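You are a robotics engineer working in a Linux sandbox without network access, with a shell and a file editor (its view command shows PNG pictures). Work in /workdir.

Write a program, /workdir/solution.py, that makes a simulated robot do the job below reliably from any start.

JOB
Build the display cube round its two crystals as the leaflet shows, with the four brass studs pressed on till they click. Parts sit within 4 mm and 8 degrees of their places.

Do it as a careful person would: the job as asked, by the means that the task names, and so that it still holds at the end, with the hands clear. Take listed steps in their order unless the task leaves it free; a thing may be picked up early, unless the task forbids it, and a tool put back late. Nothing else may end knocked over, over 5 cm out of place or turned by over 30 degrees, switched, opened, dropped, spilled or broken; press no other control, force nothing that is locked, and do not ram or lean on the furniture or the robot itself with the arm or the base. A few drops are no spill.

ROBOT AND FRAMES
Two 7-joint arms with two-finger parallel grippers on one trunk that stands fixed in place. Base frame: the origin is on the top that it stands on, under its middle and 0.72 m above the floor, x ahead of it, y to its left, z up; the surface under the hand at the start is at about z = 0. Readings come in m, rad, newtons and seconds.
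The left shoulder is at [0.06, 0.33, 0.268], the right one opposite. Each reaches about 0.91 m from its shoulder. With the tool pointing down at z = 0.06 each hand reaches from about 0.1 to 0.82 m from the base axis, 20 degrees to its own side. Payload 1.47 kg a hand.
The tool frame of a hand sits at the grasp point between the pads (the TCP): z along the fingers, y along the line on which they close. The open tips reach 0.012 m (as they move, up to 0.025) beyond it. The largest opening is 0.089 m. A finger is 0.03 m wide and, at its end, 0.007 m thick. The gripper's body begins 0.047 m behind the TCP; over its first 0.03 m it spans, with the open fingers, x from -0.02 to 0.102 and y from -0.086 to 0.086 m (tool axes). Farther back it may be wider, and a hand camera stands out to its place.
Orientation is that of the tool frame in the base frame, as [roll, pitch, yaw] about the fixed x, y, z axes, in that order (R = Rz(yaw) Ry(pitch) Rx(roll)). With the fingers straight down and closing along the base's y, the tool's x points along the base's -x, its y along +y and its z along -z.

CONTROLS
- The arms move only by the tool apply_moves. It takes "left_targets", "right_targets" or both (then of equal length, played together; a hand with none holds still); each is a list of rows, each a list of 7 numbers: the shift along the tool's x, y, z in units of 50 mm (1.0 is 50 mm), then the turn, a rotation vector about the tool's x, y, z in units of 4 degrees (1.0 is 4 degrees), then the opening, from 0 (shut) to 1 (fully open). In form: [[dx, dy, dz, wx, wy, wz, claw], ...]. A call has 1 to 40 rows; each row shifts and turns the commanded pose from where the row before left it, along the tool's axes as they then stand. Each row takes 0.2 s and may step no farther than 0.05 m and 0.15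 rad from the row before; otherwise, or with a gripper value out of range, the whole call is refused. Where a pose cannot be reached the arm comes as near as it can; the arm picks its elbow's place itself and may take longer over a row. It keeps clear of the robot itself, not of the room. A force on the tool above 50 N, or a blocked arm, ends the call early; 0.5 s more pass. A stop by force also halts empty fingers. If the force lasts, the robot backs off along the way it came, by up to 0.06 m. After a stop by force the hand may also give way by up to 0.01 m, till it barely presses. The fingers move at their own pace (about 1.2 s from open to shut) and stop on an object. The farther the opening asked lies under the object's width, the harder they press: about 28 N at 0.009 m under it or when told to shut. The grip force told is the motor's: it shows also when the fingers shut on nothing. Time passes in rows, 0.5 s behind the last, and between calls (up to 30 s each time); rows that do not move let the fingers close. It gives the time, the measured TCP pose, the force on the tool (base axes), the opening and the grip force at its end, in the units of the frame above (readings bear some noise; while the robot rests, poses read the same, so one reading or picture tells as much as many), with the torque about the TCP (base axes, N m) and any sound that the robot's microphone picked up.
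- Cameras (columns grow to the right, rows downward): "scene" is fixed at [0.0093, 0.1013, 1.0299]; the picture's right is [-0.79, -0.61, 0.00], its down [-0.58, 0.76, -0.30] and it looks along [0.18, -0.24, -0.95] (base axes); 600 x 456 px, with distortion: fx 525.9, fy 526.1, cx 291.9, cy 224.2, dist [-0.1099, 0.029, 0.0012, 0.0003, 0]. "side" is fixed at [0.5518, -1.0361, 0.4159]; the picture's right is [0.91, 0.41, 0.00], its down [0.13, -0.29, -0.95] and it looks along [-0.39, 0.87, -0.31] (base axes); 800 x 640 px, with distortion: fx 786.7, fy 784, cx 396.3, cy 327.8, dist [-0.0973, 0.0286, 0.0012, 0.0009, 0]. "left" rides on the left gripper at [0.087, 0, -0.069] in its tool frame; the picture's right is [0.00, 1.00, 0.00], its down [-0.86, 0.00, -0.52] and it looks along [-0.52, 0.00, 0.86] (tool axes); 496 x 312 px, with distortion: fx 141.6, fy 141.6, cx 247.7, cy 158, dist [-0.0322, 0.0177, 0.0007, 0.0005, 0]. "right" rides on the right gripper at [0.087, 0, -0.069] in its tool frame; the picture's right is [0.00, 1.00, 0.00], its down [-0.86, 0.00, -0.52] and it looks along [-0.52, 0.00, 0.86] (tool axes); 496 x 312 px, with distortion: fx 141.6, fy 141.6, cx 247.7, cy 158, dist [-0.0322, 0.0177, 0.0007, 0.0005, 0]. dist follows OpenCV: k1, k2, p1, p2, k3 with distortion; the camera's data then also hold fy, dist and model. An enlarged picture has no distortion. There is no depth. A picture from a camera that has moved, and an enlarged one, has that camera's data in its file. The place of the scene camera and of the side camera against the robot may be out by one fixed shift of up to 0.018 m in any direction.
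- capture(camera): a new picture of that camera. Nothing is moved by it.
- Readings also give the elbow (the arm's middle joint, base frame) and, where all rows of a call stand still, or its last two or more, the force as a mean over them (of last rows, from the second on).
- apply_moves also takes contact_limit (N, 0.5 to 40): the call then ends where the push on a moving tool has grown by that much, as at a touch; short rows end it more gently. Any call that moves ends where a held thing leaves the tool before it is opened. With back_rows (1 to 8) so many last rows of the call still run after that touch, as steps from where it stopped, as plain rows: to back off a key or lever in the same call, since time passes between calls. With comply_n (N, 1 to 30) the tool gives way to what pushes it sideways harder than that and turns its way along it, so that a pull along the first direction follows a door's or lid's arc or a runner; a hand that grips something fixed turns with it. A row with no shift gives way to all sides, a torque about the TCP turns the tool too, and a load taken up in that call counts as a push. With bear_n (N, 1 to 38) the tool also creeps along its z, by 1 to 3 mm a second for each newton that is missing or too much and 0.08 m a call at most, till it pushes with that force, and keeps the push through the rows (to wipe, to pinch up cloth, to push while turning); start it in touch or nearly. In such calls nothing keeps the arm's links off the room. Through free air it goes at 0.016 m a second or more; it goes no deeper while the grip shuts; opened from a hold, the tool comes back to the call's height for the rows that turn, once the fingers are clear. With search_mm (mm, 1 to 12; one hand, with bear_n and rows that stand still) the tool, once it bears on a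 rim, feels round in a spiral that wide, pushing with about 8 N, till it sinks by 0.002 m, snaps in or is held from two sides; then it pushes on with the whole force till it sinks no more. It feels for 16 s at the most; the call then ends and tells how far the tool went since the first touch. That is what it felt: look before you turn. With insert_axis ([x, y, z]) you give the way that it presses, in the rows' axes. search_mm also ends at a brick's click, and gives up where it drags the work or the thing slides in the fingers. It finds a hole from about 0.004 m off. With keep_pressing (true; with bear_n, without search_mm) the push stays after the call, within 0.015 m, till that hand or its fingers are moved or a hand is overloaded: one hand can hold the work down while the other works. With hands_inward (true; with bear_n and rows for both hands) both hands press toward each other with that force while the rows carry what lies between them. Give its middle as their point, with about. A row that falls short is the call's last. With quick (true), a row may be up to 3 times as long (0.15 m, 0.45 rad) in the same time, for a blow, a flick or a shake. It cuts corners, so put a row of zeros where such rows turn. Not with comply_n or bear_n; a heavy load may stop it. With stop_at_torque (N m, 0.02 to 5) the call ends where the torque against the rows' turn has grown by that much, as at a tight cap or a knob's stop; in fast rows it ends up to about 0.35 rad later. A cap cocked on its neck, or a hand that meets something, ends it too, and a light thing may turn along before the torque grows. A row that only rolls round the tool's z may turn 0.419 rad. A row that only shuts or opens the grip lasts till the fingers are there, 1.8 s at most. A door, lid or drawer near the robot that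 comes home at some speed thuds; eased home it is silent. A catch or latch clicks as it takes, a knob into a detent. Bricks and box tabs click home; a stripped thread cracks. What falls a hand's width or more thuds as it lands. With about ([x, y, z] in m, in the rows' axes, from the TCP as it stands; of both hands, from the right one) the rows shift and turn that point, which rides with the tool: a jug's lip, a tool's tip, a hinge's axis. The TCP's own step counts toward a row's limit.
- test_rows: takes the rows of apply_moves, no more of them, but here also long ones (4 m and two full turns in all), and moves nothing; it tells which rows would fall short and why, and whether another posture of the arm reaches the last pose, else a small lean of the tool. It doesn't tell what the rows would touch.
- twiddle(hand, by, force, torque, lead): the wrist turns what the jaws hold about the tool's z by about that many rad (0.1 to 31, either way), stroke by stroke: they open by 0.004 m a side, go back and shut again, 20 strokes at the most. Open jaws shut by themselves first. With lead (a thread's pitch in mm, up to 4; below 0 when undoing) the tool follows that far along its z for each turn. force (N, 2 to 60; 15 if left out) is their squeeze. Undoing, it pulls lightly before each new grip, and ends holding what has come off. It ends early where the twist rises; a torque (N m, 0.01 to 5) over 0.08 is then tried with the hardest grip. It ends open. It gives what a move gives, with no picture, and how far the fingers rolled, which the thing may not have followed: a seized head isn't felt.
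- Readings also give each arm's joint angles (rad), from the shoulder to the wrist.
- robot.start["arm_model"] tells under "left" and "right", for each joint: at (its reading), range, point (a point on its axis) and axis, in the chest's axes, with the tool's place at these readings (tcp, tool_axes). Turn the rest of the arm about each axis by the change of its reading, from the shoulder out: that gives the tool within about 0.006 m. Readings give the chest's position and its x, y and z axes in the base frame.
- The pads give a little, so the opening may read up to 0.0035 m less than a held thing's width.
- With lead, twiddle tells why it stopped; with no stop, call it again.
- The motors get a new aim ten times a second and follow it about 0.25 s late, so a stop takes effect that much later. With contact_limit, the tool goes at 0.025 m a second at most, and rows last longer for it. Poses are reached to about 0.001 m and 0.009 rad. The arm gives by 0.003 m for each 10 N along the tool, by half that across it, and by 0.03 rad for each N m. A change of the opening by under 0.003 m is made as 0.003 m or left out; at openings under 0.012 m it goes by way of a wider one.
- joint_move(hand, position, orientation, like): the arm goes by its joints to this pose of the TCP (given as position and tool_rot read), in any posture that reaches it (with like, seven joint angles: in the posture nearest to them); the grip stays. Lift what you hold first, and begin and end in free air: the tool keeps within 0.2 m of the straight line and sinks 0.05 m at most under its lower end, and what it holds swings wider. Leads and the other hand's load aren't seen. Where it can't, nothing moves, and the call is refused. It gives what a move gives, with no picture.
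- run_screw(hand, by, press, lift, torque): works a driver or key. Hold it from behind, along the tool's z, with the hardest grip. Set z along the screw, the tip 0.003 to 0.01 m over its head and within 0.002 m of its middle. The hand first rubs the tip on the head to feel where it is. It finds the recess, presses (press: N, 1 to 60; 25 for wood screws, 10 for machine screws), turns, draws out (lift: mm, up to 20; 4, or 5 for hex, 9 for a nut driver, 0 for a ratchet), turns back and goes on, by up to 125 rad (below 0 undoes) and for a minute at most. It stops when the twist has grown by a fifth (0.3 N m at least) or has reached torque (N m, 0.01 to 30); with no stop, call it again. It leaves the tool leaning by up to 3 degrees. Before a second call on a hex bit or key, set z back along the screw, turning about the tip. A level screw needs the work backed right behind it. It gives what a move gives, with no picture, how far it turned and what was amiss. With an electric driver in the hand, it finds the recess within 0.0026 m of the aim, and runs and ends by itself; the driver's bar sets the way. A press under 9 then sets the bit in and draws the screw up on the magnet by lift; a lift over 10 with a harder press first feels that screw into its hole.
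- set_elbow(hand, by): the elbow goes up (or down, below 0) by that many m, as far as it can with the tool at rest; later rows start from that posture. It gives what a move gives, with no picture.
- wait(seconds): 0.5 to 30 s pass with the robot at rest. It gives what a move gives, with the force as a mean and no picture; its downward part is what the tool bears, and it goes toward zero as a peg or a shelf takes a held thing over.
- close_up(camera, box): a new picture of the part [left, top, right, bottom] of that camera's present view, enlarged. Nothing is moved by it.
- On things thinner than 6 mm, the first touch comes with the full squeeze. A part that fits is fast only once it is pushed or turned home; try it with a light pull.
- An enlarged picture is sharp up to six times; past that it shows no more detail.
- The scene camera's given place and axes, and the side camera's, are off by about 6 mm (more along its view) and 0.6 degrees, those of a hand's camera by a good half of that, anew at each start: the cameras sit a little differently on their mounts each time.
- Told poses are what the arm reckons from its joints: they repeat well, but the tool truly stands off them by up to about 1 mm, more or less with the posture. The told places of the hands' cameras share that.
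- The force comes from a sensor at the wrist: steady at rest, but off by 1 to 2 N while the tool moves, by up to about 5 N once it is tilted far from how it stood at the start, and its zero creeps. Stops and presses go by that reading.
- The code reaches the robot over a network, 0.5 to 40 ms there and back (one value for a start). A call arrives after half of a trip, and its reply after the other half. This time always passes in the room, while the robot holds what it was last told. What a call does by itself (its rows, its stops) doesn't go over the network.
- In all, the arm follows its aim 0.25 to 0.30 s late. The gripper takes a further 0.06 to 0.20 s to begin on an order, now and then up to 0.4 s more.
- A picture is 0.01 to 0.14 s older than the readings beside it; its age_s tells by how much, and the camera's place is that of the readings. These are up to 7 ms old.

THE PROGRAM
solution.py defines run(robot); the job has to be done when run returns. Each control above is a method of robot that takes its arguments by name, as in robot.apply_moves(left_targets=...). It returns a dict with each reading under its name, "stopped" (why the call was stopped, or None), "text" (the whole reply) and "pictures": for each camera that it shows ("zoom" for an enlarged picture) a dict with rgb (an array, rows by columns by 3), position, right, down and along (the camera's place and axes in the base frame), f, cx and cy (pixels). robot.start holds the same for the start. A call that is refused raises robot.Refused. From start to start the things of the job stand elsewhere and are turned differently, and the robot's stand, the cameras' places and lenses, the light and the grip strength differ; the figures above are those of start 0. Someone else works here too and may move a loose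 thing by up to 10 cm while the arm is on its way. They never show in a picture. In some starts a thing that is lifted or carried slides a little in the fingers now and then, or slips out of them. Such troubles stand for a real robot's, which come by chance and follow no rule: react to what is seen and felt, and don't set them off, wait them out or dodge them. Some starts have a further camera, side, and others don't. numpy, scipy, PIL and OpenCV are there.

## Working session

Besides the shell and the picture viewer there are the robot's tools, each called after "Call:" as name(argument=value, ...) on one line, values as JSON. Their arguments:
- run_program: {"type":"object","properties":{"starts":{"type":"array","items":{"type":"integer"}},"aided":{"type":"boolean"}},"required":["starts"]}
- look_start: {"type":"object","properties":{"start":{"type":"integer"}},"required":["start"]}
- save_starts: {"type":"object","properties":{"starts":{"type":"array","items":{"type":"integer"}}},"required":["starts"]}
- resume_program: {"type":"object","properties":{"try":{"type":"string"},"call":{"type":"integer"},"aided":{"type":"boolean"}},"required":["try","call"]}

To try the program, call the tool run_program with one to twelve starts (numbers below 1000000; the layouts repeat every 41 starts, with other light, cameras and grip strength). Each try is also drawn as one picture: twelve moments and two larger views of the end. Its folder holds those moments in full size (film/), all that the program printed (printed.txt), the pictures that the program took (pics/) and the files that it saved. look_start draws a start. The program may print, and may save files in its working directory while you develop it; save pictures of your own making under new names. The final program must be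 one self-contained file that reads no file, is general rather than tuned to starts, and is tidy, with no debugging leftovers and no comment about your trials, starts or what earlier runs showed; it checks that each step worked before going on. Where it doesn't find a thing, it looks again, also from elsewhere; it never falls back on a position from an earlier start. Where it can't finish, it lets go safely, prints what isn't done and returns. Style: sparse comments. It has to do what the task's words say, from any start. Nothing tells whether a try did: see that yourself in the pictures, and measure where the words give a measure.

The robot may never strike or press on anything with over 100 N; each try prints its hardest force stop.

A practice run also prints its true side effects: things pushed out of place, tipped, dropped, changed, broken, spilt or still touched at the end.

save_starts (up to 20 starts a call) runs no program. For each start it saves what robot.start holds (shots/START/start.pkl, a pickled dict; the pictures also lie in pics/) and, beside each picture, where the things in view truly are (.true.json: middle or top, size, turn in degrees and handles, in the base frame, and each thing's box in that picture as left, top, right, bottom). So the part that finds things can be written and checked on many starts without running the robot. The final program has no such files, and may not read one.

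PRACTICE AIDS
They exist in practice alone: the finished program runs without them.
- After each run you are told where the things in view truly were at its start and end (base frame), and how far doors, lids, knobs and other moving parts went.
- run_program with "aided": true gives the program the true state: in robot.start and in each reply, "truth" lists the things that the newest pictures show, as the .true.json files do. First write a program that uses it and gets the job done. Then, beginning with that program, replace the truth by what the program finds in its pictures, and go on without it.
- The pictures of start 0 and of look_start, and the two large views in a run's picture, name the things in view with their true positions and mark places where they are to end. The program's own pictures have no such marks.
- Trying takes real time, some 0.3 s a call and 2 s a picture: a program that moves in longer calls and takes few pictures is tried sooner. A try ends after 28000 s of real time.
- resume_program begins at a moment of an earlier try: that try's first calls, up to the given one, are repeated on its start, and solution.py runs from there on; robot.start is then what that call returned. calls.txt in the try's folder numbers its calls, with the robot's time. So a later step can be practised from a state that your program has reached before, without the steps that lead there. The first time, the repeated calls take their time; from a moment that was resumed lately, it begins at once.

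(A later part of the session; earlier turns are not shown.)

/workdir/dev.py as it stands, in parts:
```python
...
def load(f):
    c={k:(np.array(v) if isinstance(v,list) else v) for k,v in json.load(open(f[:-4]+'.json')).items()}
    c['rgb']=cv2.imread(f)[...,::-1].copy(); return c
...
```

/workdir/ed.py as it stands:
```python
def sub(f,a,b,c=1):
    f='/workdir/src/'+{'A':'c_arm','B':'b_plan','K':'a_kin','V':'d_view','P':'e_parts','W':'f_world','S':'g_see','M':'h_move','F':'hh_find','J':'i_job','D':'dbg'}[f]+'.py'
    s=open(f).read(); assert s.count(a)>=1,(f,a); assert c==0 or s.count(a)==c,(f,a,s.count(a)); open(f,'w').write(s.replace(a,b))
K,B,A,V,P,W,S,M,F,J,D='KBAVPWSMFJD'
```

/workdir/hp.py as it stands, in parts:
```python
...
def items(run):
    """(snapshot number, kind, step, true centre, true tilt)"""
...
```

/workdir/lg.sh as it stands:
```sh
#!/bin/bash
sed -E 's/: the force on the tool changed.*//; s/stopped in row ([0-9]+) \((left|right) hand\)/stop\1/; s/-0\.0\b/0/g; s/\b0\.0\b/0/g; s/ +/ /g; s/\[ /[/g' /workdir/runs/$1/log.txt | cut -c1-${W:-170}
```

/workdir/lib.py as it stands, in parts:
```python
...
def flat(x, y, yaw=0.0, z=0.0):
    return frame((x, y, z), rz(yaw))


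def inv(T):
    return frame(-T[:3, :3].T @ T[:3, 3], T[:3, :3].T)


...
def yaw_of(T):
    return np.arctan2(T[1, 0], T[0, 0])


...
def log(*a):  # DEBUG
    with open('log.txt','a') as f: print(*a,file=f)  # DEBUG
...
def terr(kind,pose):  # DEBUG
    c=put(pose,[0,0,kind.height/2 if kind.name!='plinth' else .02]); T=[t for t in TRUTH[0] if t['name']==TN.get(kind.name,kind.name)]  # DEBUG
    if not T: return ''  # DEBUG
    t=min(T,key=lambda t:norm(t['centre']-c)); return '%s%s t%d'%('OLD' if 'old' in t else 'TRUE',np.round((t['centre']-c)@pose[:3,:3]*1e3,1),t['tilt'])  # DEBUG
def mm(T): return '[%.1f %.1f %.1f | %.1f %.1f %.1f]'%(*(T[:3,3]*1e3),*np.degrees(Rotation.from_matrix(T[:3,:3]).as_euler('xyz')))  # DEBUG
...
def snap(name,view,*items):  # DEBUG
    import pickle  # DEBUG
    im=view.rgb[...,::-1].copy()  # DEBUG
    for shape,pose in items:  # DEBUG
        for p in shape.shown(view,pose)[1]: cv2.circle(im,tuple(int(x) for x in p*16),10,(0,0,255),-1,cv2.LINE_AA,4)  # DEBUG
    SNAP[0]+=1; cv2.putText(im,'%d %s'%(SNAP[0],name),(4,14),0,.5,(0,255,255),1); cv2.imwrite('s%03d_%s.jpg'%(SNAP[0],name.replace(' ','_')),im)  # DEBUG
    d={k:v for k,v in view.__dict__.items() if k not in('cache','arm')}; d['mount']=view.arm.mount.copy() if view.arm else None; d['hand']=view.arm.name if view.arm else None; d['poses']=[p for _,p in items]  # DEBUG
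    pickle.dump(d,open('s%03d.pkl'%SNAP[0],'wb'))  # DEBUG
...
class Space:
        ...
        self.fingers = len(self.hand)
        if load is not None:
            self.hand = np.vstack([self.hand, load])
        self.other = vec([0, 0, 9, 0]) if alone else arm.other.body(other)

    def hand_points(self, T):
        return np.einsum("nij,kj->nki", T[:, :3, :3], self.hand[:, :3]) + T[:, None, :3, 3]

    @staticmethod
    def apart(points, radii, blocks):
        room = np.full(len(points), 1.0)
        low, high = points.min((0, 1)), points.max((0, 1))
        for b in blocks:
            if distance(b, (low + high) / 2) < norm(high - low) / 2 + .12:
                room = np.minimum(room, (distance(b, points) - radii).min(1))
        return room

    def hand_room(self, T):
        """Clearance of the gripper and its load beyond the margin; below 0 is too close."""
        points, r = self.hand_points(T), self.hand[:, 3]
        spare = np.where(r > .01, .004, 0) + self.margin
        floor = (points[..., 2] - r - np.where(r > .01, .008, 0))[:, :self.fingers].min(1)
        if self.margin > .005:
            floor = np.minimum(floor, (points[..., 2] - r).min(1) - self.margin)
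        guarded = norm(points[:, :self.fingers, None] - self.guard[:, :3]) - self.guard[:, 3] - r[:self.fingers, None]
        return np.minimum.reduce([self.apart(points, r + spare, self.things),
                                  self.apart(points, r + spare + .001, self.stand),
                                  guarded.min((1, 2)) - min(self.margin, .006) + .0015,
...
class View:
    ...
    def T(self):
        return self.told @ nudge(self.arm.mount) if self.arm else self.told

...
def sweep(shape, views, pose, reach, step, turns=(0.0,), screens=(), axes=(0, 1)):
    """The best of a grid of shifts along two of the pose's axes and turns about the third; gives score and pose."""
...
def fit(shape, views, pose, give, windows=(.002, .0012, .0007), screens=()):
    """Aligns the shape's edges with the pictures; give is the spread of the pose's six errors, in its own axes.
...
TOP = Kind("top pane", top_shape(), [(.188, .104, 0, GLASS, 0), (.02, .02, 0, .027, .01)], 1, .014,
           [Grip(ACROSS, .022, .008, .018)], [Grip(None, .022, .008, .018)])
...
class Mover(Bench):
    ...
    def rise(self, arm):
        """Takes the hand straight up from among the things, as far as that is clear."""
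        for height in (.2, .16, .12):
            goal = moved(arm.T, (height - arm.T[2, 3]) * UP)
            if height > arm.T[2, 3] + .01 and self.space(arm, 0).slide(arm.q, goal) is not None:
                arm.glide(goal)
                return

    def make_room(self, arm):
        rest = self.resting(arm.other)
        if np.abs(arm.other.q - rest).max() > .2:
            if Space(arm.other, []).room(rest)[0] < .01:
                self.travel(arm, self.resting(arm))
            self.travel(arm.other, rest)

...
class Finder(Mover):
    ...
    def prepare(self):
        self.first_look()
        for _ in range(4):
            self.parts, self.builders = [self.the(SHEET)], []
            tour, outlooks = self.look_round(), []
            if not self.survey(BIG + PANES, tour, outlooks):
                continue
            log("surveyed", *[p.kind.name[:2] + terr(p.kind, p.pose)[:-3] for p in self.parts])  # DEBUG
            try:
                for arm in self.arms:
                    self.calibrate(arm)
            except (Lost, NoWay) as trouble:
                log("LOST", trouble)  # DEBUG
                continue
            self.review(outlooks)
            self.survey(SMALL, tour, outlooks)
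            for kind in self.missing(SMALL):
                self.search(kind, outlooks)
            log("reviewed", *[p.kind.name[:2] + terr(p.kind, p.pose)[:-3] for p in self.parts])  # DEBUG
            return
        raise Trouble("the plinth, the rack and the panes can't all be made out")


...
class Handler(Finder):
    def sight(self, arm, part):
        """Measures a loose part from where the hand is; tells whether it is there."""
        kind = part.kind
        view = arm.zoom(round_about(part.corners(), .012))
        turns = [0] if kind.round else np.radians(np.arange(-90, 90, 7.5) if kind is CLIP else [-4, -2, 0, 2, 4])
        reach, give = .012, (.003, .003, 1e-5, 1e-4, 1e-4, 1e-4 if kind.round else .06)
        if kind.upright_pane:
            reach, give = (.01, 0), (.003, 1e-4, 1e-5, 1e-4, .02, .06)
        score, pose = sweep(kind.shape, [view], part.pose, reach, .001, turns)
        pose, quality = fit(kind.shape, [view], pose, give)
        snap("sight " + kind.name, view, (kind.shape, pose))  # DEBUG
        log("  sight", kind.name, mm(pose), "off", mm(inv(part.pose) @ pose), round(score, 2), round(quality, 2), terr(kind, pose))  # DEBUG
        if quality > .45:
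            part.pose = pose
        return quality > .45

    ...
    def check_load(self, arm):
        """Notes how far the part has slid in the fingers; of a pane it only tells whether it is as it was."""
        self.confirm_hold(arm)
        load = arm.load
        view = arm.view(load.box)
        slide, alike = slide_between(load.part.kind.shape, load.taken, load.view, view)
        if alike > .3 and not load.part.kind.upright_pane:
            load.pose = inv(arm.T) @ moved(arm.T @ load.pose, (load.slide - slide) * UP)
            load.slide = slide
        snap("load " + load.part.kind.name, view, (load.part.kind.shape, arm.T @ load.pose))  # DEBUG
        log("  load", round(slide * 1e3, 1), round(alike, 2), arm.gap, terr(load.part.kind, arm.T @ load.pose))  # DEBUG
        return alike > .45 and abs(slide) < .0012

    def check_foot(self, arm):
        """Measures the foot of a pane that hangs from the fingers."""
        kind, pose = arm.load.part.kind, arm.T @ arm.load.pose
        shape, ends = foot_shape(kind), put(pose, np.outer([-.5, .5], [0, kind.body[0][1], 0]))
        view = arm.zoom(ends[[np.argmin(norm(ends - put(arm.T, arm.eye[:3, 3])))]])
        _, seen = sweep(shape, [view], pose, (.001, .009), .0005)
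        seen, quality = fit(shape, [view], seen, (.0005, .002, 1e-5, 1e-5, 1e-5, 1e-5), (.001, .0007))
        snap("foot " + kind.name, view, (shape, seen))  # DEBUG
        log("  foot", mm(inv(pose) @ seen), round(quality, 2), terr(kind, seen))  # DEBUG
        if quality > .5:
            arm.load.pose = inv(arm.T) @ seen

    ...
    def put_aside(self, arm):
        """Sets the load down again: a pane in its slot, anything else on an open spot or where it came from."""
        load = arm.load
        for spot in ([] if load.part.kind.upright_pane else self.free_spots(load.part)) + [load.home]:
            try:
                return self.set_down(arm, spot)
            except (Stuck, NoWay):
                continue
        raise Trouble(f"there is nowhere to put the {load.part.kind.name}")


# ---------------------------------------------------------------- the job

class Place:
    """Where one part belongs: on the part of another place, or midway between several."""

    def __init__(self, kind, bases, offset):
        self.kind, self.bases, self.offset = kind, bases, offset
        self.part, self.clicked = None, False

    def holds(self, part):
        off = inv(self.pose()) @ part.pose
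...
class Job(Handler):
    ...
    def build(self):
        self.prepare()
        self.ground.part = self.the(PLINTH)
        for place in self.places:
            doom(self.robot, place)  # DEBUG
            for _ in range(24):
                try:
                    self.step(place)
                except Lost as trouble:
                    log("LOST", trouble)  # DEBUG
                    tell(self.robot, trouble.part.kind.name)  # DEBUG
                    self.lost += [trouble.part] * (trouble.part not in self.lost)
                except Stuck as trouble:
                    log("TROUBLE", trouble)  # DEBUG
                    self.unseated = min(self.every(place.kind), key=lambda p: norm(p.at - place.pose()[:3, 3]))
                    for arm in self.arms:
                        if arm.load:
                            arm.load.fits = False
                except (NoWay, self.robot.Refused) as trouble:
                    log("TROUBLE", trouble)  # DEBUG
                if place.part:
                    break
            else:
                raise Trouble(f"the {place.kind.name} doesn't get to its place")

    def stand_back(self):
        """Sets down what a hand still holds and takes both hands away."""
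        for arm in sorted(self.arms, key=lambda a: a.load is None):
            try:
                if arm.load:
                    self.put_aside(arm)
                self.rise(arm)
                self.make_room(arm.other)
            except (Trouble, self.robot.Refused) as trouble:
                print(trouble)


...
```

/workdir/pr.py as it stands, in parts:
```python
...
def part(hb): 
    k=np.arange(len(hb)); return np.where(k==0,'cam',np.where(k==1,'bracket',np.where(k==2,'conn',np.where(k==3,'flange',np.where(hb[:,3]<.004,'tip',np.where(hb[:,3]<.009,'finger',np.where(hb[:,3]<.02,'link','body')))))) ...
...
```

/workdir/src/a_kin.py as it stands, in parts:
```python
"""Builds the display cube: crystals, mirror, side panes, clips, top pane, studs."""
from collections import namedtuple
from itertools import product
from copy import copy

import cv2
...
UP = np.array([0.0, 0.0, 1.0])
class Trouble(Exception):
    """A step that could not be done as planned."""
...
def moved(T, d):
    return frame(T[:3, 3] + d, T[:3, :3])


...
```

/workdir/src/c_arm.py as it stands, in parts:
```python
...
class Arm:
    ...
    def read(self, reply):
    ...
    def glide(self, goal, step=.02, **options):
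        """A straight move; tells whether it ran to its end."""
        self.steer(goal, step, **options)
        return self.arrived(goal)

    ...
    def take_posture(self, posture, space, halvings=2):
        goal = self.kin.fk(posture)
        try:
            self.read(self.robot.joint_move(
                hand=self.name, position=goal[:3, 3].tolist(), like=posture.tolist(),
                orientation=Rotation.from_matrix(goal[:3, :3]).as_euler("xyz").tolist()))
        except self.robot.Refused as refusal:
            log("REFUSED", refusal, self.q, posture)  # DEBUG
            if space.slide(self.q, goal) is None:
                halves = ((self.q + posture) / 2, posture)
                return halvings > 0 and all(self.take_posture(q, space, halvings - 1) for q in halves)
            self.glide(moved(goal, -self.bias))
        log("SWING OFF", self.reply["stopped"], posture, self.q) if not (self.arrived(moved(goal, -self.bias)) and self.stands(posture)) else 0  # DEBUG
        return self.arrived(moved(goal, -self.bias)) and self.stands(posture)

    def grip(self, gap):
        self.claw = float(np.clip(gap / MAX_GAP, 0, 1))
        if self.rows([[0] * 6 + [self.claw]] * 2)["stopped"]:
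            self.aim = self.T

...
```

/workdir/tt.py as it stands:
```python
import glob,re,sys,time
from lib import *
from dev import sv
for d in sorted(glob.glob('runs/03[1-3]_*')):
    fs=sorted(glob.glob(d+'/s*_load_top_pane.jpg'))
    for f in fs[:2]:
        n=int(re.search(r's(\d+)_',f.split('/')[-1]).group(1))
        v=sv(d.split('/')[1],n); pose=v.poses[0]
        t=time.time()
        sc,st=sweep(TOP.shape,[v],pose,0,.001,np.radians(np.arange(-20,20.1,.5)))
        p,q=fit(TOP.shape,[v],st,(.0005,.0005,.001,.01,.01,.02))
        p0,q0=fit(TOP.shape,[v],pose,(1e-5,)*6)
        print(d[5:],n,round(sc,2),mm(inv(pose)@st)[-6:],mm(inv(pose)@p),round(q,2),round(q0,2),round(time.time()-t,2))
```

```bash
cd /workdir && echo $PYTHONPATH; python3 tt.py
```

```text
031_start105 103 0.49 0 0.0] [-0.6 -0.4 1.0 | 0.2 0.1 0.0] 0.8 0.45 0.14
031_start105 104 0.54 0 0.0] [-0.3 -0.3 0.8 | 0.2 0.1 0.1] 0.84 0.53 0.14
031_start108 95 0.34  -0.5] [0.2 0.0 1.7 | 0.3 -0.2 0.2] 0.67 0.25 0.14
031_start108 96 0.39  -0.5] [0.3 0.1 1.6 | 0.0 -0.1 0.3] 0.86 0.28 0.14
031_start109 122 0.71 0 0.0] [-0.1 -0.4 0.2 | 0.0 -0.1 -0.1] 0.81 0.71 0.14
031_start109 123 0.72 0 0.0] [0.1 -0.4 0.2 | 0.0 -0.2 -0.2] 0.87 0.74 0.14
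031_start111 94 0.51 0 0.0] [-0.4 -0.3 0.9 | 0.1 0.2 -0.2] 0.76 0.52 0.14
031_start111 95 0.43 0 0.0] [-0.2 -0.0 1.2 | 0.1 0.2 -0.2] 0.77 0.37 0.14
031_start113 100 0.52 0 0.0] [0.6 -0.1 0.7 | 0.0 -0.2 -0.3] 0.78 0.57 0.14
031_start113 101 0.51 0 0.0] [0.4 -0.1 0.8 | 0.2 -0.2 0.1] 0.75 0.52 0.14
031_start115 108 0.53 0 0.0] [-0.4 0.1 0.7 | -0.2 0.3 -0.0] 0.84 0.54 0.14
031_start115 109 0.48 0 0.0] [-0.5 0.2 0.9 | -0.2 0.3 -0.0] 0.82 0.49 0.14
031_start116 111 0.53 0 0.0] [-0.7 -0.2 0.8 | 0.0 0.2 -0.0] 0.9 0.53 0.14
031_start116 112 0.7 0 0.0] [-0.3 -0.2 0.5 | -0.0 -0.0 -0.2] 0.89 0.71 0.14
031_start119 173 0.5  -0.5] [-0.5 -0.1 1.0 | 0.1 0.3 -0.4] 0.73 0.51 0.14
031_start119 174 0.55  -0.5] [-0.1 0.1 0.8 | 0.1 0.1 -0.3] 0.75 0.53 0.14
031_start120 96 0.29  -0.5] [0.2 -0.1 1.2 | 0.1 0.2 0.4] 0.51 0.26 0.14
031_start120 97 0.52 0 0.0] [0.3 -0.4 0.6 | 0.1 -0.2 -0.2] 0.78 0.58 0.14
031_start121 95 0.43 0 0.0] [-0.3 -0.0 0.6 | -0.3 0.3 0.3] 0.5 0.43 0.14
031_start121 96 0.47 0 0.5] [-0.4 -0.0 1.0 | -0.0 0.0 0.6] 0.61 0.4 0.14
032_start123 105 0.52 0 0.0] [0.7 -0.1 0.7 | 0.1 -0.1 -0.3] 0.88 0.55 0.14
032_start123 106 0.45 0 0.0] [0.7 -0.5 1.0 | 0.1 -0.2 -0.3] 0.86 0.43 0.15
032_start124 102 0.39 0 0.5] [0.3 0.2 0.5 | -0.2 -0.5 0.6] 0.6 0.37 0.14
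032_start124 103 0.39 0 0.5] [0.4 0.2 0.7 | -0.3 -0.4 0.4] 0.66 0.42 0.14
032_start125 92 0.5 0 0.0] [-0.1 0.1 1.0 | 0.2 -0.0 -0.2] 0.94 0.5 0.14
032_start125 93 0.65 0 0.0] [-0.1 -0.1 0.7 | 0.1 0.0 -0.1] 0.88 0.68 0.14
032_start126 92 0.71  -0.5] [0.3 -0.4 0.5 | 0.2 0.0 -0.4] 0.88 0.59 0.14
032_start126 93 0.7  -0.5] [0.4 -0.4 0.5 | 0.1 0.0 -0.4] 0.87 0.59 0.14
032_start127 134 0.42 0 0.0] [0.4 -0.2 0.1 | 0.5 -0.2 -0.7] 0.54 0.41 0.14
032_start127 135 0.43  -0.5] [0.3 0.0 0.7 | 0.4 -0.1 -0.8] 0.57 0.41 0.14
032_start128 101 0.6 0 0.0] [-0.1 -0.2 0.5 | 0.2 -0.0 -0.1] 0.77 0.6 0.14
032_start128 102 0.58 0 0.0] [-0.1 -0.3 0.5 | 0.1 -0.1 -0.1] 0.76 0.59 0.14
032_start129 99 0.48 0 0.5] [0.5 -0.7 0.5 | 0.2 -0.3 -0.1] 0.71 0.52 0.14
032_start129 100 0.42 0 0.5] [0.6 -0.6 0.8 | 0.2 -0.3 -0.0] 0.71 0.51 0.14
032_start130 98 0.41  -0.5] [0.2 -0.3 0.7 | 0.2 -0.3 -1.0] 0.55 0.48 0.14
032_start130 99 0.45 0 0.0] [0.6 -0.4 0.6 | 0.3 -0.2 -0.4] 0.69 0.46 0.14
032_start131 100 0.59 0 0.0] [-0.2 -0.6 0.4 | 0.1 -0.1 0.0] 0.83 0.61 0.15
032_start131 101 0.57 0 0.0] [-0.3 -0.6 0.1 | 0.1 -0.1 0.1] 0.84 0.63 0.14
032_start132 93 0.41 0 0.0] [0.6 -0.1 1.2 | 0.2 -0.3 0.0] 0.78 0.39 0.15
032_start132 94 0.38 0 0.0] [0.5 -0.1 1.4 | 0.2 -0.2 -0.0] 0.73 0.36 0.15
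032_start133 98 0.58 0 0.0] [0.3 -0.2 0.9 | 0.1 -0.0 0.1] 0.91 0.63 0.15
032_start133 99 0.67 0 0.5] [0.2 -0.2 0.7 | 0.2 0.0 0.3] 0.92 0.7 0.14
032_start135 105 0.38 0 0.0] [0.6 -0.8 0.8 | 0.1 -0.1 -0.0] 0.7 0.41 0.14
032_start135 106 0.36 0 0.0] [0.3 -0.5 0.7 | 0.2 -0.0 0.2] 0.55 0.39 0.14
033_start134 104 0.56 0 0.5] [0.3 0.1 0.7 | 0.2 -0.2 0.2] 0.88 0.55 0.14
033_start134 105 0.46 0 0.0] [0.1 0.1 1.1 | 0.1 -0.1 0.2] 0.9 0.46 0.15
033_start136 94 0.4 0 0.0] [0.2 -0.5 1.5 | 0.2 -0.2 0.1] 0.76 0.33 0.14
033_start136 95 0.51 0 0.0] [0.4 -0.3 1.0 | 0.2 -0.2 0.1] 0.79 0.43 0.14
033_start137 92 0.37  -1.0] [-0.1 0.7 1.0 | 0.2 0.0 0.1] 0.82 0.26 0.14
033_start137 93 0.34  -1.0] [0.3 0.2 1.0 | 0.1 0.0 -0.4] 0.6 0.21 0.14
033_start138 97 0.39 0 0.5] [0.1 -0.3 -0.4 | 0.3 -0.1 0.2] 0.55 0.38 0.15
033_start138 98 0.35 0 1.0] [0.1 0.0 -0.3 | -0.1 -0.1 0.8] 0.42 0.32 0.15
033_start139 90 0.64  -4.0] [0.1 -0.1 0.6 | -0.0 -0.1 -3.7] 0.92 0.18 0.15
033_start139 91 0.63  -3.5] [0.2 -0.3 0.4 | -0.0 -0.1 -3.6] 0.92 0.19 0.14
033_start140 96 0.53 0 0.0] [0.6 -0.1 0.7 | 0.0 -0.1 -0.0] 0.82 0.55 0.14
033_start140 97 0.48 0 0.0] [0.6 -0.3 0.7 | 0.1 -0.1 0.0] 0.75 0.47 0.14
033_start141 98 0.53 0 0.0] [-0.4 -0.6 0.7 | 0.3 0.2 0.2] 0.78 0.58 0.14
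033_start141 99 0.53 0 0.0] [-0.2 -0.5 0.9 | 0.2 0.2 0.3] 0.78 0.5 0.14
033_start142 97 0.51 0 0.0] [0.2 0.1 1.0 | 0.2 -0.2 0.0] 0.91 0.52 0.14
033_start142 98 0.54 0 0.0] [0.2 0.0 0.9 | 0.2 -0.2 0.0] 0.9 0.56 0.14
033_start143 98 0.38 0 0.5] [-0.0 -0.3 -0.3 | 0.3 0.0 0.5] 0.45 0.41 0.14
033_start143 99 0.43 0 0.0] [-0.0 -0.4 0.3 | 0.3 -0.1 0.2] 0.55 0.49 0.14
033_start144 108 0.67 0 5.0] [0.0 -0.0 0.3 | 0.4 -0.2 4.9] 0.84 0.16 0.14
033_start144 109 0.64 0 5.0] [-0.1 -0.3 0.5 | 0.4 -0.2 5.0] 0.84 0.15 0.14
033_start145 93 0.61 0 0.0] [-0.5 -0.2 0.9 | 0.0 -0.2 0.0] 0.87 0.65 0.14
033_start145 94 0.61 0 0.0] [-0.5 -0.1 0.8 | 0.0 -0.0 -0.1] 0.86 0.66 0.14
033_start147 88 0.55 0 0.0] [0.1 0.0 0.8 | 0.2 0.0 -0.0] 0.84 0.61 0.14
033_start147 89 0.47 0 0.0] [0.3 0.1 0.9 | 0.1 -0.1 -0.0] 0.84 0.49 0.14
```

```bash
cd /workdir && python3 - <<'E'
from ed import *
sub(J,'''            load.slide = slide
        snap("load "''','''            load.slide = slide
        if load.part.kind is TOP:
            self.check_turn(arm, view)
        snap("load "''')
sub(J,'''    def check_foot(self, arm):''','''    @staticmethod
    def check_turn(arm, view):
        """Notes how far the top pane has turned about its round knob."""
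        pose = arm.T @ arm.load.pose
        _, seen = sweep(TOP.shape, [view], pose, 0, .001, np.radians(np.linspace(-20, 20, 81)))
        seen, quality = fit(TOP.shape, [view], seen, (.0005, .0005, .001, .01, .01, .02))
        turn = yaw_of(inv(pose) @ seen)
        log("  turn", mm(inv(pose) @ seen), round(quality, 2))  # DEBUG
        if quality > .6 and abs(turn) > .012:
            arm.load.pose = arm.load.pose @ flat(0, 0, turn)

    def check_foot(self, arm):''')
E
for d in runs/0*; do if [ -f $d/log.txt ]; then awk -v d=$d '/INJECT/{inj=1;next} /DROPPED/{ if(!inj) print d, $0; inj=0}' $d/log.txt; fi; done | cut -c1-150; ls runs | wc -l
```

```text
runs/012_start2   DROPPED [418.5 169.5 212.3 | -179.7 0.1 -94.3] 
runs/017_start2   DROPPED clip [288.8 -227.1 180.5 | 180.0 11.4 -60.2] stopped (left hand): the held thing left the tool; the commanded pose is now th
runs/023_start7   DROPPED squat crystal [303.1 67.5 80.3 | -179.7 0.1 90.1] None
runs/025_start2   DROPPED side pane [271.6 219.4 174.5 | 179.9 0.2 175.0] stopped in row 7 (right hand): the held thing left the tool; the commanded p
runs/025_start7   DROPPED squat crystal [421.8 169.3 97.3 | -180.0 -0.2 -0.1] stopped in row 5 (right hand): the held thing left the tool; the command
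runs/027_start17   DROPPED clip [438.9 411.4 92.5 | 180.0 20.0 30.1] stopped (left hand): the held thing left the tool; the commanded pose is now the 
runs/027_start24   DROPPED stud [445.9 279.9 74.1 | -180.0 28.3 -114.9] stopped in row 5 (left hand): the held thing left the tool; the commanded pose
runs/027_start28   DROPPED clip [419.3 176.0 88.4 | 179.9 0.0 -149.1] stopped in row 6 (left hand): the held thing left the tool; the commanded pose i
runs/027_start28   DROPPED clip [182.1 -23.0 160.7 | -179.9 0.1 -157.2] None
runs/028_start53   DROPPED side pane [314.6 334.3 354.6 | -165.5 26.7 52.6] stopped (left hand): the held thing left the tool; the commanded pose is n
runs/028_start59   DROPPED clip [291.5 75.8 117.2 | -179.5 0.6 78.7] stopped (left hand): the held thing left the tool; the commanded pose is now the 
runs/028_start62   DROPPED squat crystal [392.3 -104.0 97.6 | -180.0 0.1 -60.1] stopped in row 6 (left hand): the held thing left the tool; the comman
runs/028_start62   DROPPED clip [291.9 -281.6 89.9 | -179.9 11.6 58.6] stopped in row 5 (left hand): the held thing left the tool; the commanded pose 
runs/029_start62   DROPPED tall crystal [190.9 -128.5 126.3 | -179.9 -0.1 161.1] stopped in row 2 (left hand): the held thing left the tool; the comma
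runs/029_start71   DROPPED clip [199.9 -278.1 83.2 | 179.8 20.2 77.2] stopped in row 6 (left hand): the held thing left the tool; the commanded pose i
runs/029_start71   DROPPED top pane [428.7 -180.1 191.6 | -179.9 -1.0 -55.9] stopped (left hand): the held thing left the tool; the commanded pose is 
runs/029_start77   DROPPED clip [408.6 157.0 88.8 | 180.0 11.5 1.0] stopped in row 6 (left hand): the held thing left the tool; the commanded pose is 
runs/030_start14   DROPPED side pane [239.0 314.8 171.3 | -179.9 0.1 -10.4] stopped in row 7 (right hand): the held thing left the tool; the commanded
runs/030_start14   DROPPED clip [260.0 -212.1 80.4 | 180.0 0.1 158.5] stopped in row 6 (left hand): the held thing left the tool; the commanded pose i
runs/030_start14   DROPPED clip [347.8 -109.8 153.2 | 179.5 -1.2 -38.9] stopped (left hand): the held thing left the tool; the commanded pose is now t
runs/030_start17   DROPPED stud [158.8 69.5 85.3 | -179.7 -0.2 60.0] stopped in row 6 (right hand): the held thing left the tool; the commanded pose i
runs/031_start116   DROPPED clip [444.9 -280.8 88.4 | -179.9 0.1 89.3] stopped in row 6 (right hand): the held thing left the tool; the commanded pose
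runs/031_start119   DROPPED clip [-7.9 -232.6 174.4 | -155.4 15.9 129.0] stopped (left hand): the held thing left the tool; the commanded pose is now 
runs/031_start120   DROPPED stud [436.8 16.9 90.2 | -180.0 11.5 -60.0] stopped in row 5 (right hand): the held thing left the tool; the commanded pose
runs/032_start125   DROPPED stud [195.1 -101.6 166.5 | -180.0 11.5 55.6] stopped (left hand): the held thing left the tool; the commanded pose is now 
runs/033_start141   DROPPED squat crystal [444.4 419.5 99.6 | -179.9 -11.5 0.0] stopped in row 6 (left hand): the held thing left the tool; the comman
runs/033_start144   DROPPED clip [271.9 -405.7 83.1 | -179.8 28.8 -50.1] stopped in row 5 (right hand): the held thing left the tool; the commanded po
runs/033_start144   DROPPED stud [448.6 -326.1 135.4 | -138.1 -43.9 61.0] stopped (right hand): the held thing left the tool; the commanded pose is no
runs/033_start144   DROPPED stud [397.8 -261.2 125.0 | 165.3 -21.9 -89.3] stopped (right hand): the held thing left the tool; the commanded pose is no
117
```

```bash
cd /workdir && for r in 025_start2 030_start14 028_start53; do echo == $r; W=170 ./lg.sh $r | grep -A14 "DROPPED side" | head -16; cat runs/$r/printed.txt | tail -3; done; ls runs/030_start14 | grep -v '^s[0-9]' | head -20
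```

```text
== 025_start2
 DROPPED side pane [271.6 219.4 174.5 | 179.9 0.2 175.0] stop7: the held thing left the tool; the commanded pose is now the measured one
LOST the side pane is not where it was
 TRUTH side pane [((0.271, 0.219, 0.065), 0), ((0.312, -0.016, 0.073), 0)]
outlook right [356.7 -56.1 380.5 | -165.6 0.6 88.9] 5 7 282.4
pick side pane 0 right 0 0.005 0.016 [] 282.4
 sight side pane [275.2 220.1 10.0 | 0 0.1 -95.0] off [0.7 0 0 | 0 0.1 0.3] 0.83 0.94 TRUE[1.4 -4.1 0.5] t0
 gap 0.0048 [-0.2 -0.9 0.1] [0.1 -0.3 0.3 | 0.1 -0.2 0.1] None
 grip [0 0 0 | 0 0 0] 0.72 TRUE[0.1 -4.2 0.5] t0
 lifted 0.0048 [-0.1 -0.1 -1. ] None
 measure plinth [-2.1 2.2 0 | 0 0 -0.1] 0.82 TRUE[2.8 -2.4 -0. ] t0
 load 0 0.82 0.0048 TRUE[0.3 -3.2 -0.2] t0
 foot [-0.2 -2.3 0 | 0 0 0] 0.96 TRUE[0.6 -0.9 -0.2] t0
 measure plinth [0.3 -0.4 0 | 0 0 0] 0.59 TRUE[2.5 -2. -0. ] t0
 at [0.7 0 0.4 | -0.2 -0.1 0.2] [-0.4 -1. 0.5] 0.0053
 measure side pane [78.9 -0.5 18.0 | -0.1 -0.1 0] 0.95 TRUE[1.7 -0.8 0.5] t0
the cube is built
== 030_start14
 DROPPED side pane [239.0 314.8 171.3 | -179.9 0.1 -10.4] stop7: the held thing left the tool; the commanded pose is now the measured one
LOST the side pane is not where it was
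 TRUTH side pane [((0.236, 0.312, 0.064), 6), ((0.25, 0.396, 0.065), 0)]
outlook right [347.3 52.9 382.4 | -164.9 0.3 89.5] 5 19 408.5
pick side pane 0 right 0 0.005 0.016 [] 408.5
 sight side pane [234.4 306.0 10.0 | 0 -0.6 -97.0] off [11.3 0.1 0 | 0 -0.6 3.1] 0.44 0.53 TRUE[-5.6 0.9 -0.4] t6
pick side pane 0 right -0.25 0.005 0.016 [] 417.7
 sight side pane [234.2 304.6 10.0 | 0 -1.0 -99.8] off [1.4 0 0 | 0 -0.4 -2.8] 0.52 0.62 TRUE[-6.7 0.6 -0.4] t6
 gap 0.0053 [-0.2 1.7 1. ] [-0.5 -0.9 -0.7 | 0.2 0 -0.2] None
 grip [0.7 0 0 | 0 0 0] 0.73 TRUE[-1.2 0.5 0.5] t0
 lifted 0.0048 [-0.8 -0.2 -0.1] None
 measure plinth [0.6 -0.1 0 | 0 0 -0.1] 0.9 TRUE[-0.8 -0.3 0. ] t0
 load 0 0.87 0.0048 TRUE[-0.5 1. -0.3] t0
 foot [0 0.5 0 | 0 0 0] 0.97 TRUE[-0.5 -0.2 0. ] t0
 measure plinth [-0.2 0.2 0 | 0 0 0] 0.92 TRUE[-0.6 -0.5 0. ] t0
the cube is built
== 028_start53
 DROPPED side pane [314.6 334.3 354.6 | -165.5 26.7 52.6] stopped (left hand): the held thing left the tool; the commanded pose is now the measured one
LOST the side pane is not where it was
 TRUTH side pane []
outlook right [327.5 -14.6 375.7 | -165.4 0.3 91.9] 5 13 441.6
outlook right [326.9 117.0 376.2 | -165.4 0.3 1.9] 3 0 446.6
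outlook right [331.7 -143.5 376.2 | -165.4 0.6 91.7] 8 0 451.4
outlook right [211.4 -21.8 375.8 | -165.1 0.5 -88.2] 7 0 461.5
outlook right [340.2 -407.2 376.2 | -165.0 0.8 -177.9] 4 0 466.8
outlook left [205.0 109.0 374.9 | -165.5 0 92.0] 8 0 473.1
outlook right [212.3 -148.3 376.2 | -165.1 0.4 91.8] 6 0 483.9
outlook right [110.6 -540.9 375.6 | -165.2 0.3 2.0] 6 0 491.6
outlook left [83.9 104.5 374.3 | -165.8 -0.3 91.9] 6 0 493.7
outlook left [249.4 -59.7 375.3 | -165.6 -0.2 91.9] 5 16 497.3
outlook left [248.5 73.5 374.7 | -165.5 -0.3 -88.0] 5 0 505.3
outlook left [241.3 203.7 374.9 | -165.7 -0.1 2.1] 5 0 509.0
stopped: can't find the side pane
not done: side pane, clip, clip, clip, clip, top pane, stud, stud, stud, stud
calls.txt
film
film.png
log.txt
look_1001.pkl
look_150.pkl
look_228.pkl
look_408_378.pkl
look_492_484.pkl
look_766.pkl
look_838_816.pkl
pics
printed.txt
solution.py
```

```bash
cd /workdir && ls runs/028_start53/film; tail -5 runs/028_start53/calls.txt | cut -c1-200; ls runs/028_start53 | grep -v '^s[0-9]'; grep -n "left the tool" runs/028_start53/calls.txt | cut -c1-300
```

```text
00_0s.png
01_27s.png
02_51s.png
03_97s.png
04_126s.png
05_160s.png
06_202s.png
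07_252s.png
08_315s.png
09_431s.png
10_537s.png
11_635s.png
566 627.7 s joint_move
567 630.1 s joint_move
568 631.9 s joint_move
569 633.6 s joint_move
570 635.4 s joint_move
calls.txt
film
film.png
log.txt
look_441_431.pkl
look_446_431.pkl
look_451_431.pkl
look_461_431.pkl
look_466_431.pkl
look_466_473.pkl
look_483_473.pkl
look_491_473.pkl
look_491_493.pkl
look_491_497.pkl
look_491_505.pkl
look_491_509.pkl
look_491_518.pkl
look_522_518.pkl
look_522_529.pkl
look_533_529.pkl
look_533_541.pkl
look_533_549.pkl
look_533_553.pkl
look_533_557.pkl
look_563_557.pkl
look_563_568.pkl
look_577_568.pkl
look_586_568.pkl
look_586_605.pkl
look_609_605.pkl
look_609_623.pkl
pics
printed.txt
solution.py
```

View /workdir/runs/028_start53/film.png

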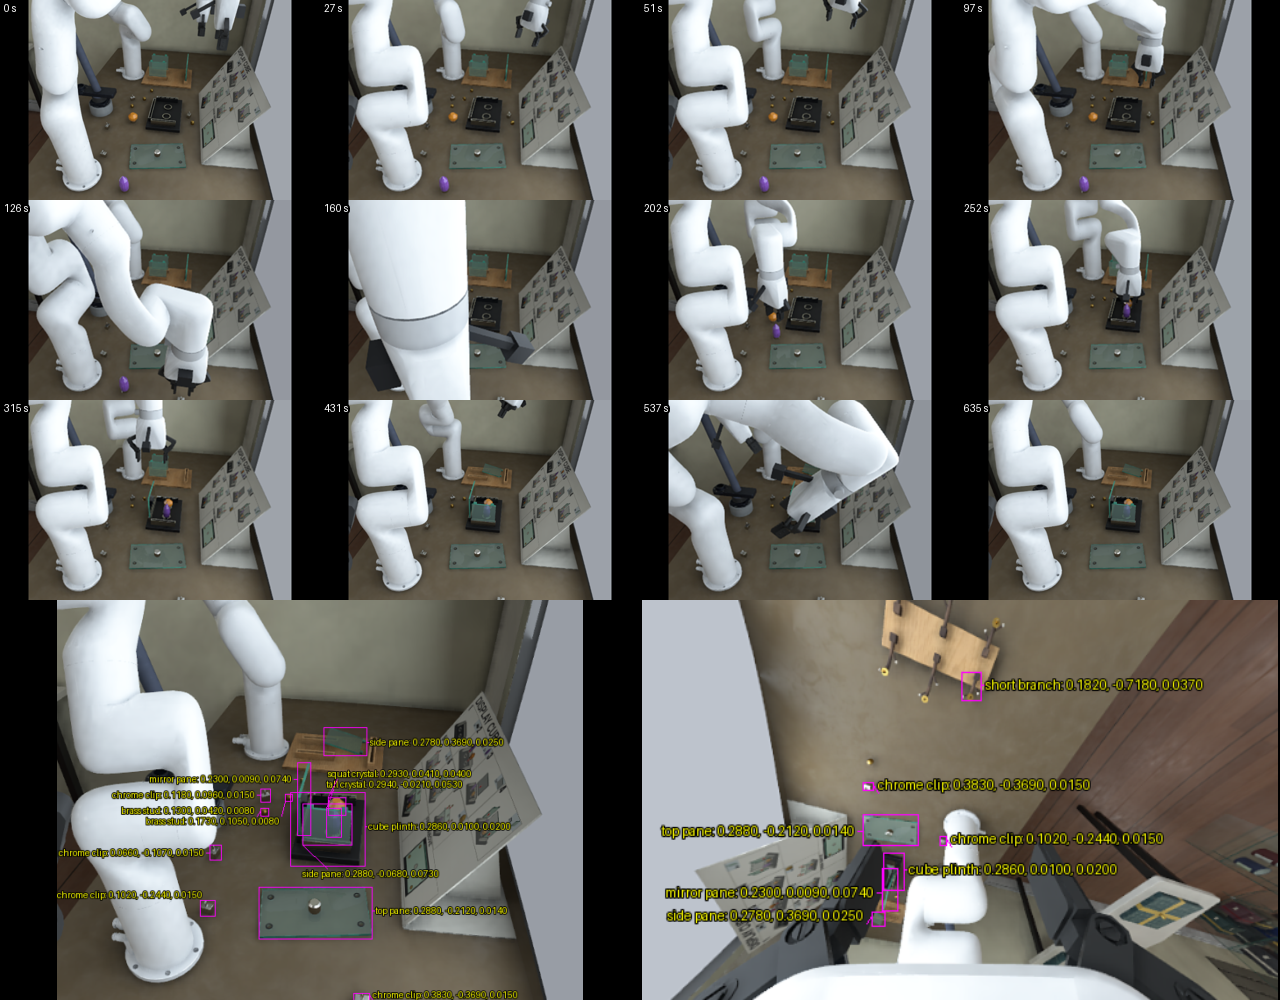

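```bash
cd /workdir && python3 - <<'E'
from ed import *
sub(J,'''        for arm in sorted(self.arms, key=lambda a: a.load is None):
            try:
                if arm.load:
                    self.put_aside(arm)
                self.rise(arm)
                self.make_room(arm.other)
            except (Trouble, self.robot.Refused) as trouble:
                print(trouble)
''','''        for arm in sorted(self.arms, key=lambda a: a.load is None):
            for action in (self.put_aside, self.lay_down, self.withdraw):
                try:
                    if arm.load or action == self.withdraw:
                        action(arm)
                except (Trouble, self.robot.Refused) as trouble:
                    print(trouble)
''')
sub(J,'''        raise Trouble(f"there is nowhere to put the {load.part.kind.name}")
''','''        raise Trouble(f"there is nowhere to put the {load.part.kind.name}")

    @staticmethod
    def lay_down(arm):
        """Lowers the load where it is till it touches, and lets go."""
        arm.glide(moved(arm.T, -arm.T[2, 3] * UP), step=.01, contact_limit=3)
        arm.load.part.pose, arm.load = arm.T @ arm.load.pose, None
        arm.grip(arm.gap + .012)

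    def withdraw(self, arm):
        self.rise(arm)
        self.make_room(arm.other)
''')
sub(K,'''from collections import namedtuple
from itertools import product
from copy import copy
''','''from collections import namedtuple
from copy import copy
from itertools import product
''')
E
cat > final.sh <<'E'
#!/bin/bash
cd /workdir; cat src/a_kin.py $(LC_ALL=C ls src/[b-k]*_*.py) | grep -v '# DEBUG$' > ${1:-solution.py}
E
chmod +x final.sh; ./final.sh /tmp/final.py; wc /tmp/final.py; python3 -m pyflakes /tmp/final.py 2>&1 | head; python3 -m pycodestyle --version; awk 'length>120{print FILENAME":"FNR": "length}' /tmp/final.py; grep -n "DEBUG\|log(\|snap(\|terr(\|truth" /tmp/final.py
```

```text
  2315  14434 115048 /tmp/final.py
python3.13: No module named pyflakes
/tmp/final.py:344: 124
/tmp/final.py:1007: 123
/tmp/final.py:1262: 122
/tmp/final.py:1339: 122
/tmp/final.py:1342: 127
/tmp/final.py:1673: 127
/tmp/final.py:1701: 122
/tmp/final.py:1719: 130
/tmp/final.py:1721: 126
/tmp/final.py:1734: 123
/tmp/final.py:1773: 123
/tmp/final.py:2042: 125
/tmp/final.py:2188: 122
/tmp/final.py:2198: 123
/tmp/final.py:2199: 121
652:            level = np.log(cv2.GaussianBlur(self.rgb.astype(np.float32), (0, 0), .7) + 14)
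1312:        tone = np.dstack([*view.chroma(), np.log(cv2.GaussianBlur(view.layer("bright"), (0, 0), .7) + 14)])
python3.13: No module named pycodestyle
```

```bash
cd /workdir && cat > lint.py <<'E'
import ast,sys,re,collections
src=open(sys.argv[1]).read(); tree=ast.parse(src)
for fn in ast.walk(tree):
    if isinstance(fn,ast.FunctionDef):
        st=collections.OrderedDict(); ld=set()
        for n in ast.walk(fn):
            if isinstance(n,ast.Name):
                (ld.add(n.id) if isinstance(n.ctx,ast.Load) else st.setdefault(n.id,n.lineno))
            if isinstance(n,ast.ExceptHandler) and n.name:
                if not any(isinstance(m,ast.Name) and m.id==n.name for m in ast.walk(n)): print('unused exc',fn.name,n.name,n.lineno)
        for a in fn.args.args:
            if a.arg not in ld and a.arg!='self': print('unused arg',fn.name,a.arg)
        for k,l in st.items():
            if k not in ld and k!='_': print('unused',fn.name,k,l)
        if len(re.findall(r'\b'+fn.name+r'\b',src))<2: print('unused def',fn.name)
for n in tree.body:
    if isinstance(n,ast.Assign):
        for m in ast.walk(n):
            if isinstance(m,ast.Name) and isinstance(m.ctx,ast.Store) and len(re.findall(r'\b'+m.id+r'\b',src))<2: print('unused const',m.id)
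attrs=collections.Counter(n.attr for n in ast.walk(tree) if isinstance(n,ast.Attribute) and isinstance(n.ctx,ast.Load))
for n in ast.walk(tree):
    if isinstance(n,ast.Attribute) and isinstance(n.ctx,ast.Store) and not attrs[n.attr]: print('unread attr',n.attr,n.lineno)
for i,l in enumerate(src.splitlines(),1):
    if len(l)>120: print(i,l)
E
python3 lint.py /tmp/final.py
```

```text
Traceback (most recent call last):
  File "/workdir/lint.py", line 2, in <module>
    src=open(sys.argv[1]).read(); tree=ast.parse(src)
                                       ~~~~~~~~~^^^^^
IndentationError: expected an indented block after 'except' statement on line 2290
```

```bash
cd /workdir && python3 - <<'E'
from ed import *
sub(J,'''                except Stuck as trouble:
                    log("TROUBLE", trouble)  # DEBUG
''','''                except Stuck:
                    log("TROUBLE", __import__("sys").exc_info()[1])  # DEBUG
''')
sub(J,'''                except (NoWay, self.robot.Refused) as trouble:
                    log("TROUBLE", trouble)  # DEBUG
''','''                except (NoWay, self.robot.Refused):
                    log("TROUBLE", __import__("sys").exc_info()[1])  # DEBUG
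                    continue
''')
sub(A,'''        except self.robot.Refused as refusal:
            log("REFUSED", refusal, self.q, posture)  # DEBUG''','''        except self.robot.Refused:
            log("REFUSED", __import__("sys").exc_info()[1], self.q, posture)  # DEBUG''')
sub(F,'''            except (Lost, NoWay) as trouble:
                log("LOST", trouble)  # DEBUG''','''            except (Lost, NoWay):
                log("LOST", __import__("sys").exc_info()[1])  # DEBUG''')
sub(J,'''        score, pose = sweep(kind.shape, [view], part.pose, reach, .001, turns)''','''        _, pose = sweep(kind.shape, [view], part.pose, reach, .001, turns)''')
sub(J,'''round(score, 2), round(quality, 2), terr(kind, pose))''','''round(_, 2), round(quality, 2), terr(kind, pose))''')
E
./final.sh /tmp/final.py; python3 lint.py /tmp/final.py
```

```text
unused sweep score 803
unused sweep count 803
unused def run
unused search form 1734
unused arg measure arm
unused const KIT
344         ok &= (q[:, 3] > .5) & (q[:, 3] < 2.8) & (np.abs(q[:, 4]) < 2.2) & (np.abs(q[:, 2]) < 2.4) & (np.abs(q[:, 5]) > .15)
1007              loop(circle(.0055, .0157), "any") + tipped(nudge(np.pi * np.eye(6)[3]), loop(circle(.0033, 0), "bright", -1)))
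1262                     if above is not None and there is not None and during.slide(there, moved(stop, .06 * UP)) is not None:
1339             table = cv2.GaussianBlur(tone * weight[..., None], (0, 0), 5) / cv2.GaussianBlur(weight, (0, 0), 5)[..., None]
1342                  CLIP: (blue - red > .11 - np.maximum(bright - .2, 0) / 3) & (np.abs(blue + red - .1) < .16) & (bright > -.35)}
1673                 bare = silhouette(view, [brick(*under.kind.body[0][:2], 0, .015)], moved(under.pose, SURFACE[under.kind] * UP))
1701             usable = np.array([not any(s.hides(put(inv(T), [at]), put(inv(T), eye)) for s, T in screens) for eye in eyes])
1719             found = [align(TOP, views, moved(pose, rise * UP), .03, .003, range(-20, 21, 2), screens) for rise in (0, .007, .014)]
1721             pose, quality = fit(TOP.shape, views, start, (.004, .004, .004, .08, .08, .04), (.006, .004, .002, .001), screens)
1734             for merit, form, pose in sorted((s for t in tiles for s in self.spot_fallen(kind, t)), key=lambda s: -s.merit):
1773         """Goes on with the tour, keeping its pictures, till all parts of these kinds are found; tells whether they are."""
2042         return part.kind is self.kind and norm(off[:2, 3]) < .004 and abs(off[2, 3]) < .004 and lean_of(off) < .04 and square
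2188         sides = [down(yaw_of(pane.pose) + a + b, tilt) for b in (0, .4, -.4) for tilt in (0, .3, -.3) for a in (0, np.pi)]
2198         _, start = sweep(shape, [view], moved(seat, .011 * UP), .012, .002, np.radians(range(-14, 15, 2)), screens, (1, 2))
2199         other, merit = fit(shape, [view], start, (.0003, .002, .002, .03, .01, .005), (.003, .002, .001, .0007), screens)
```

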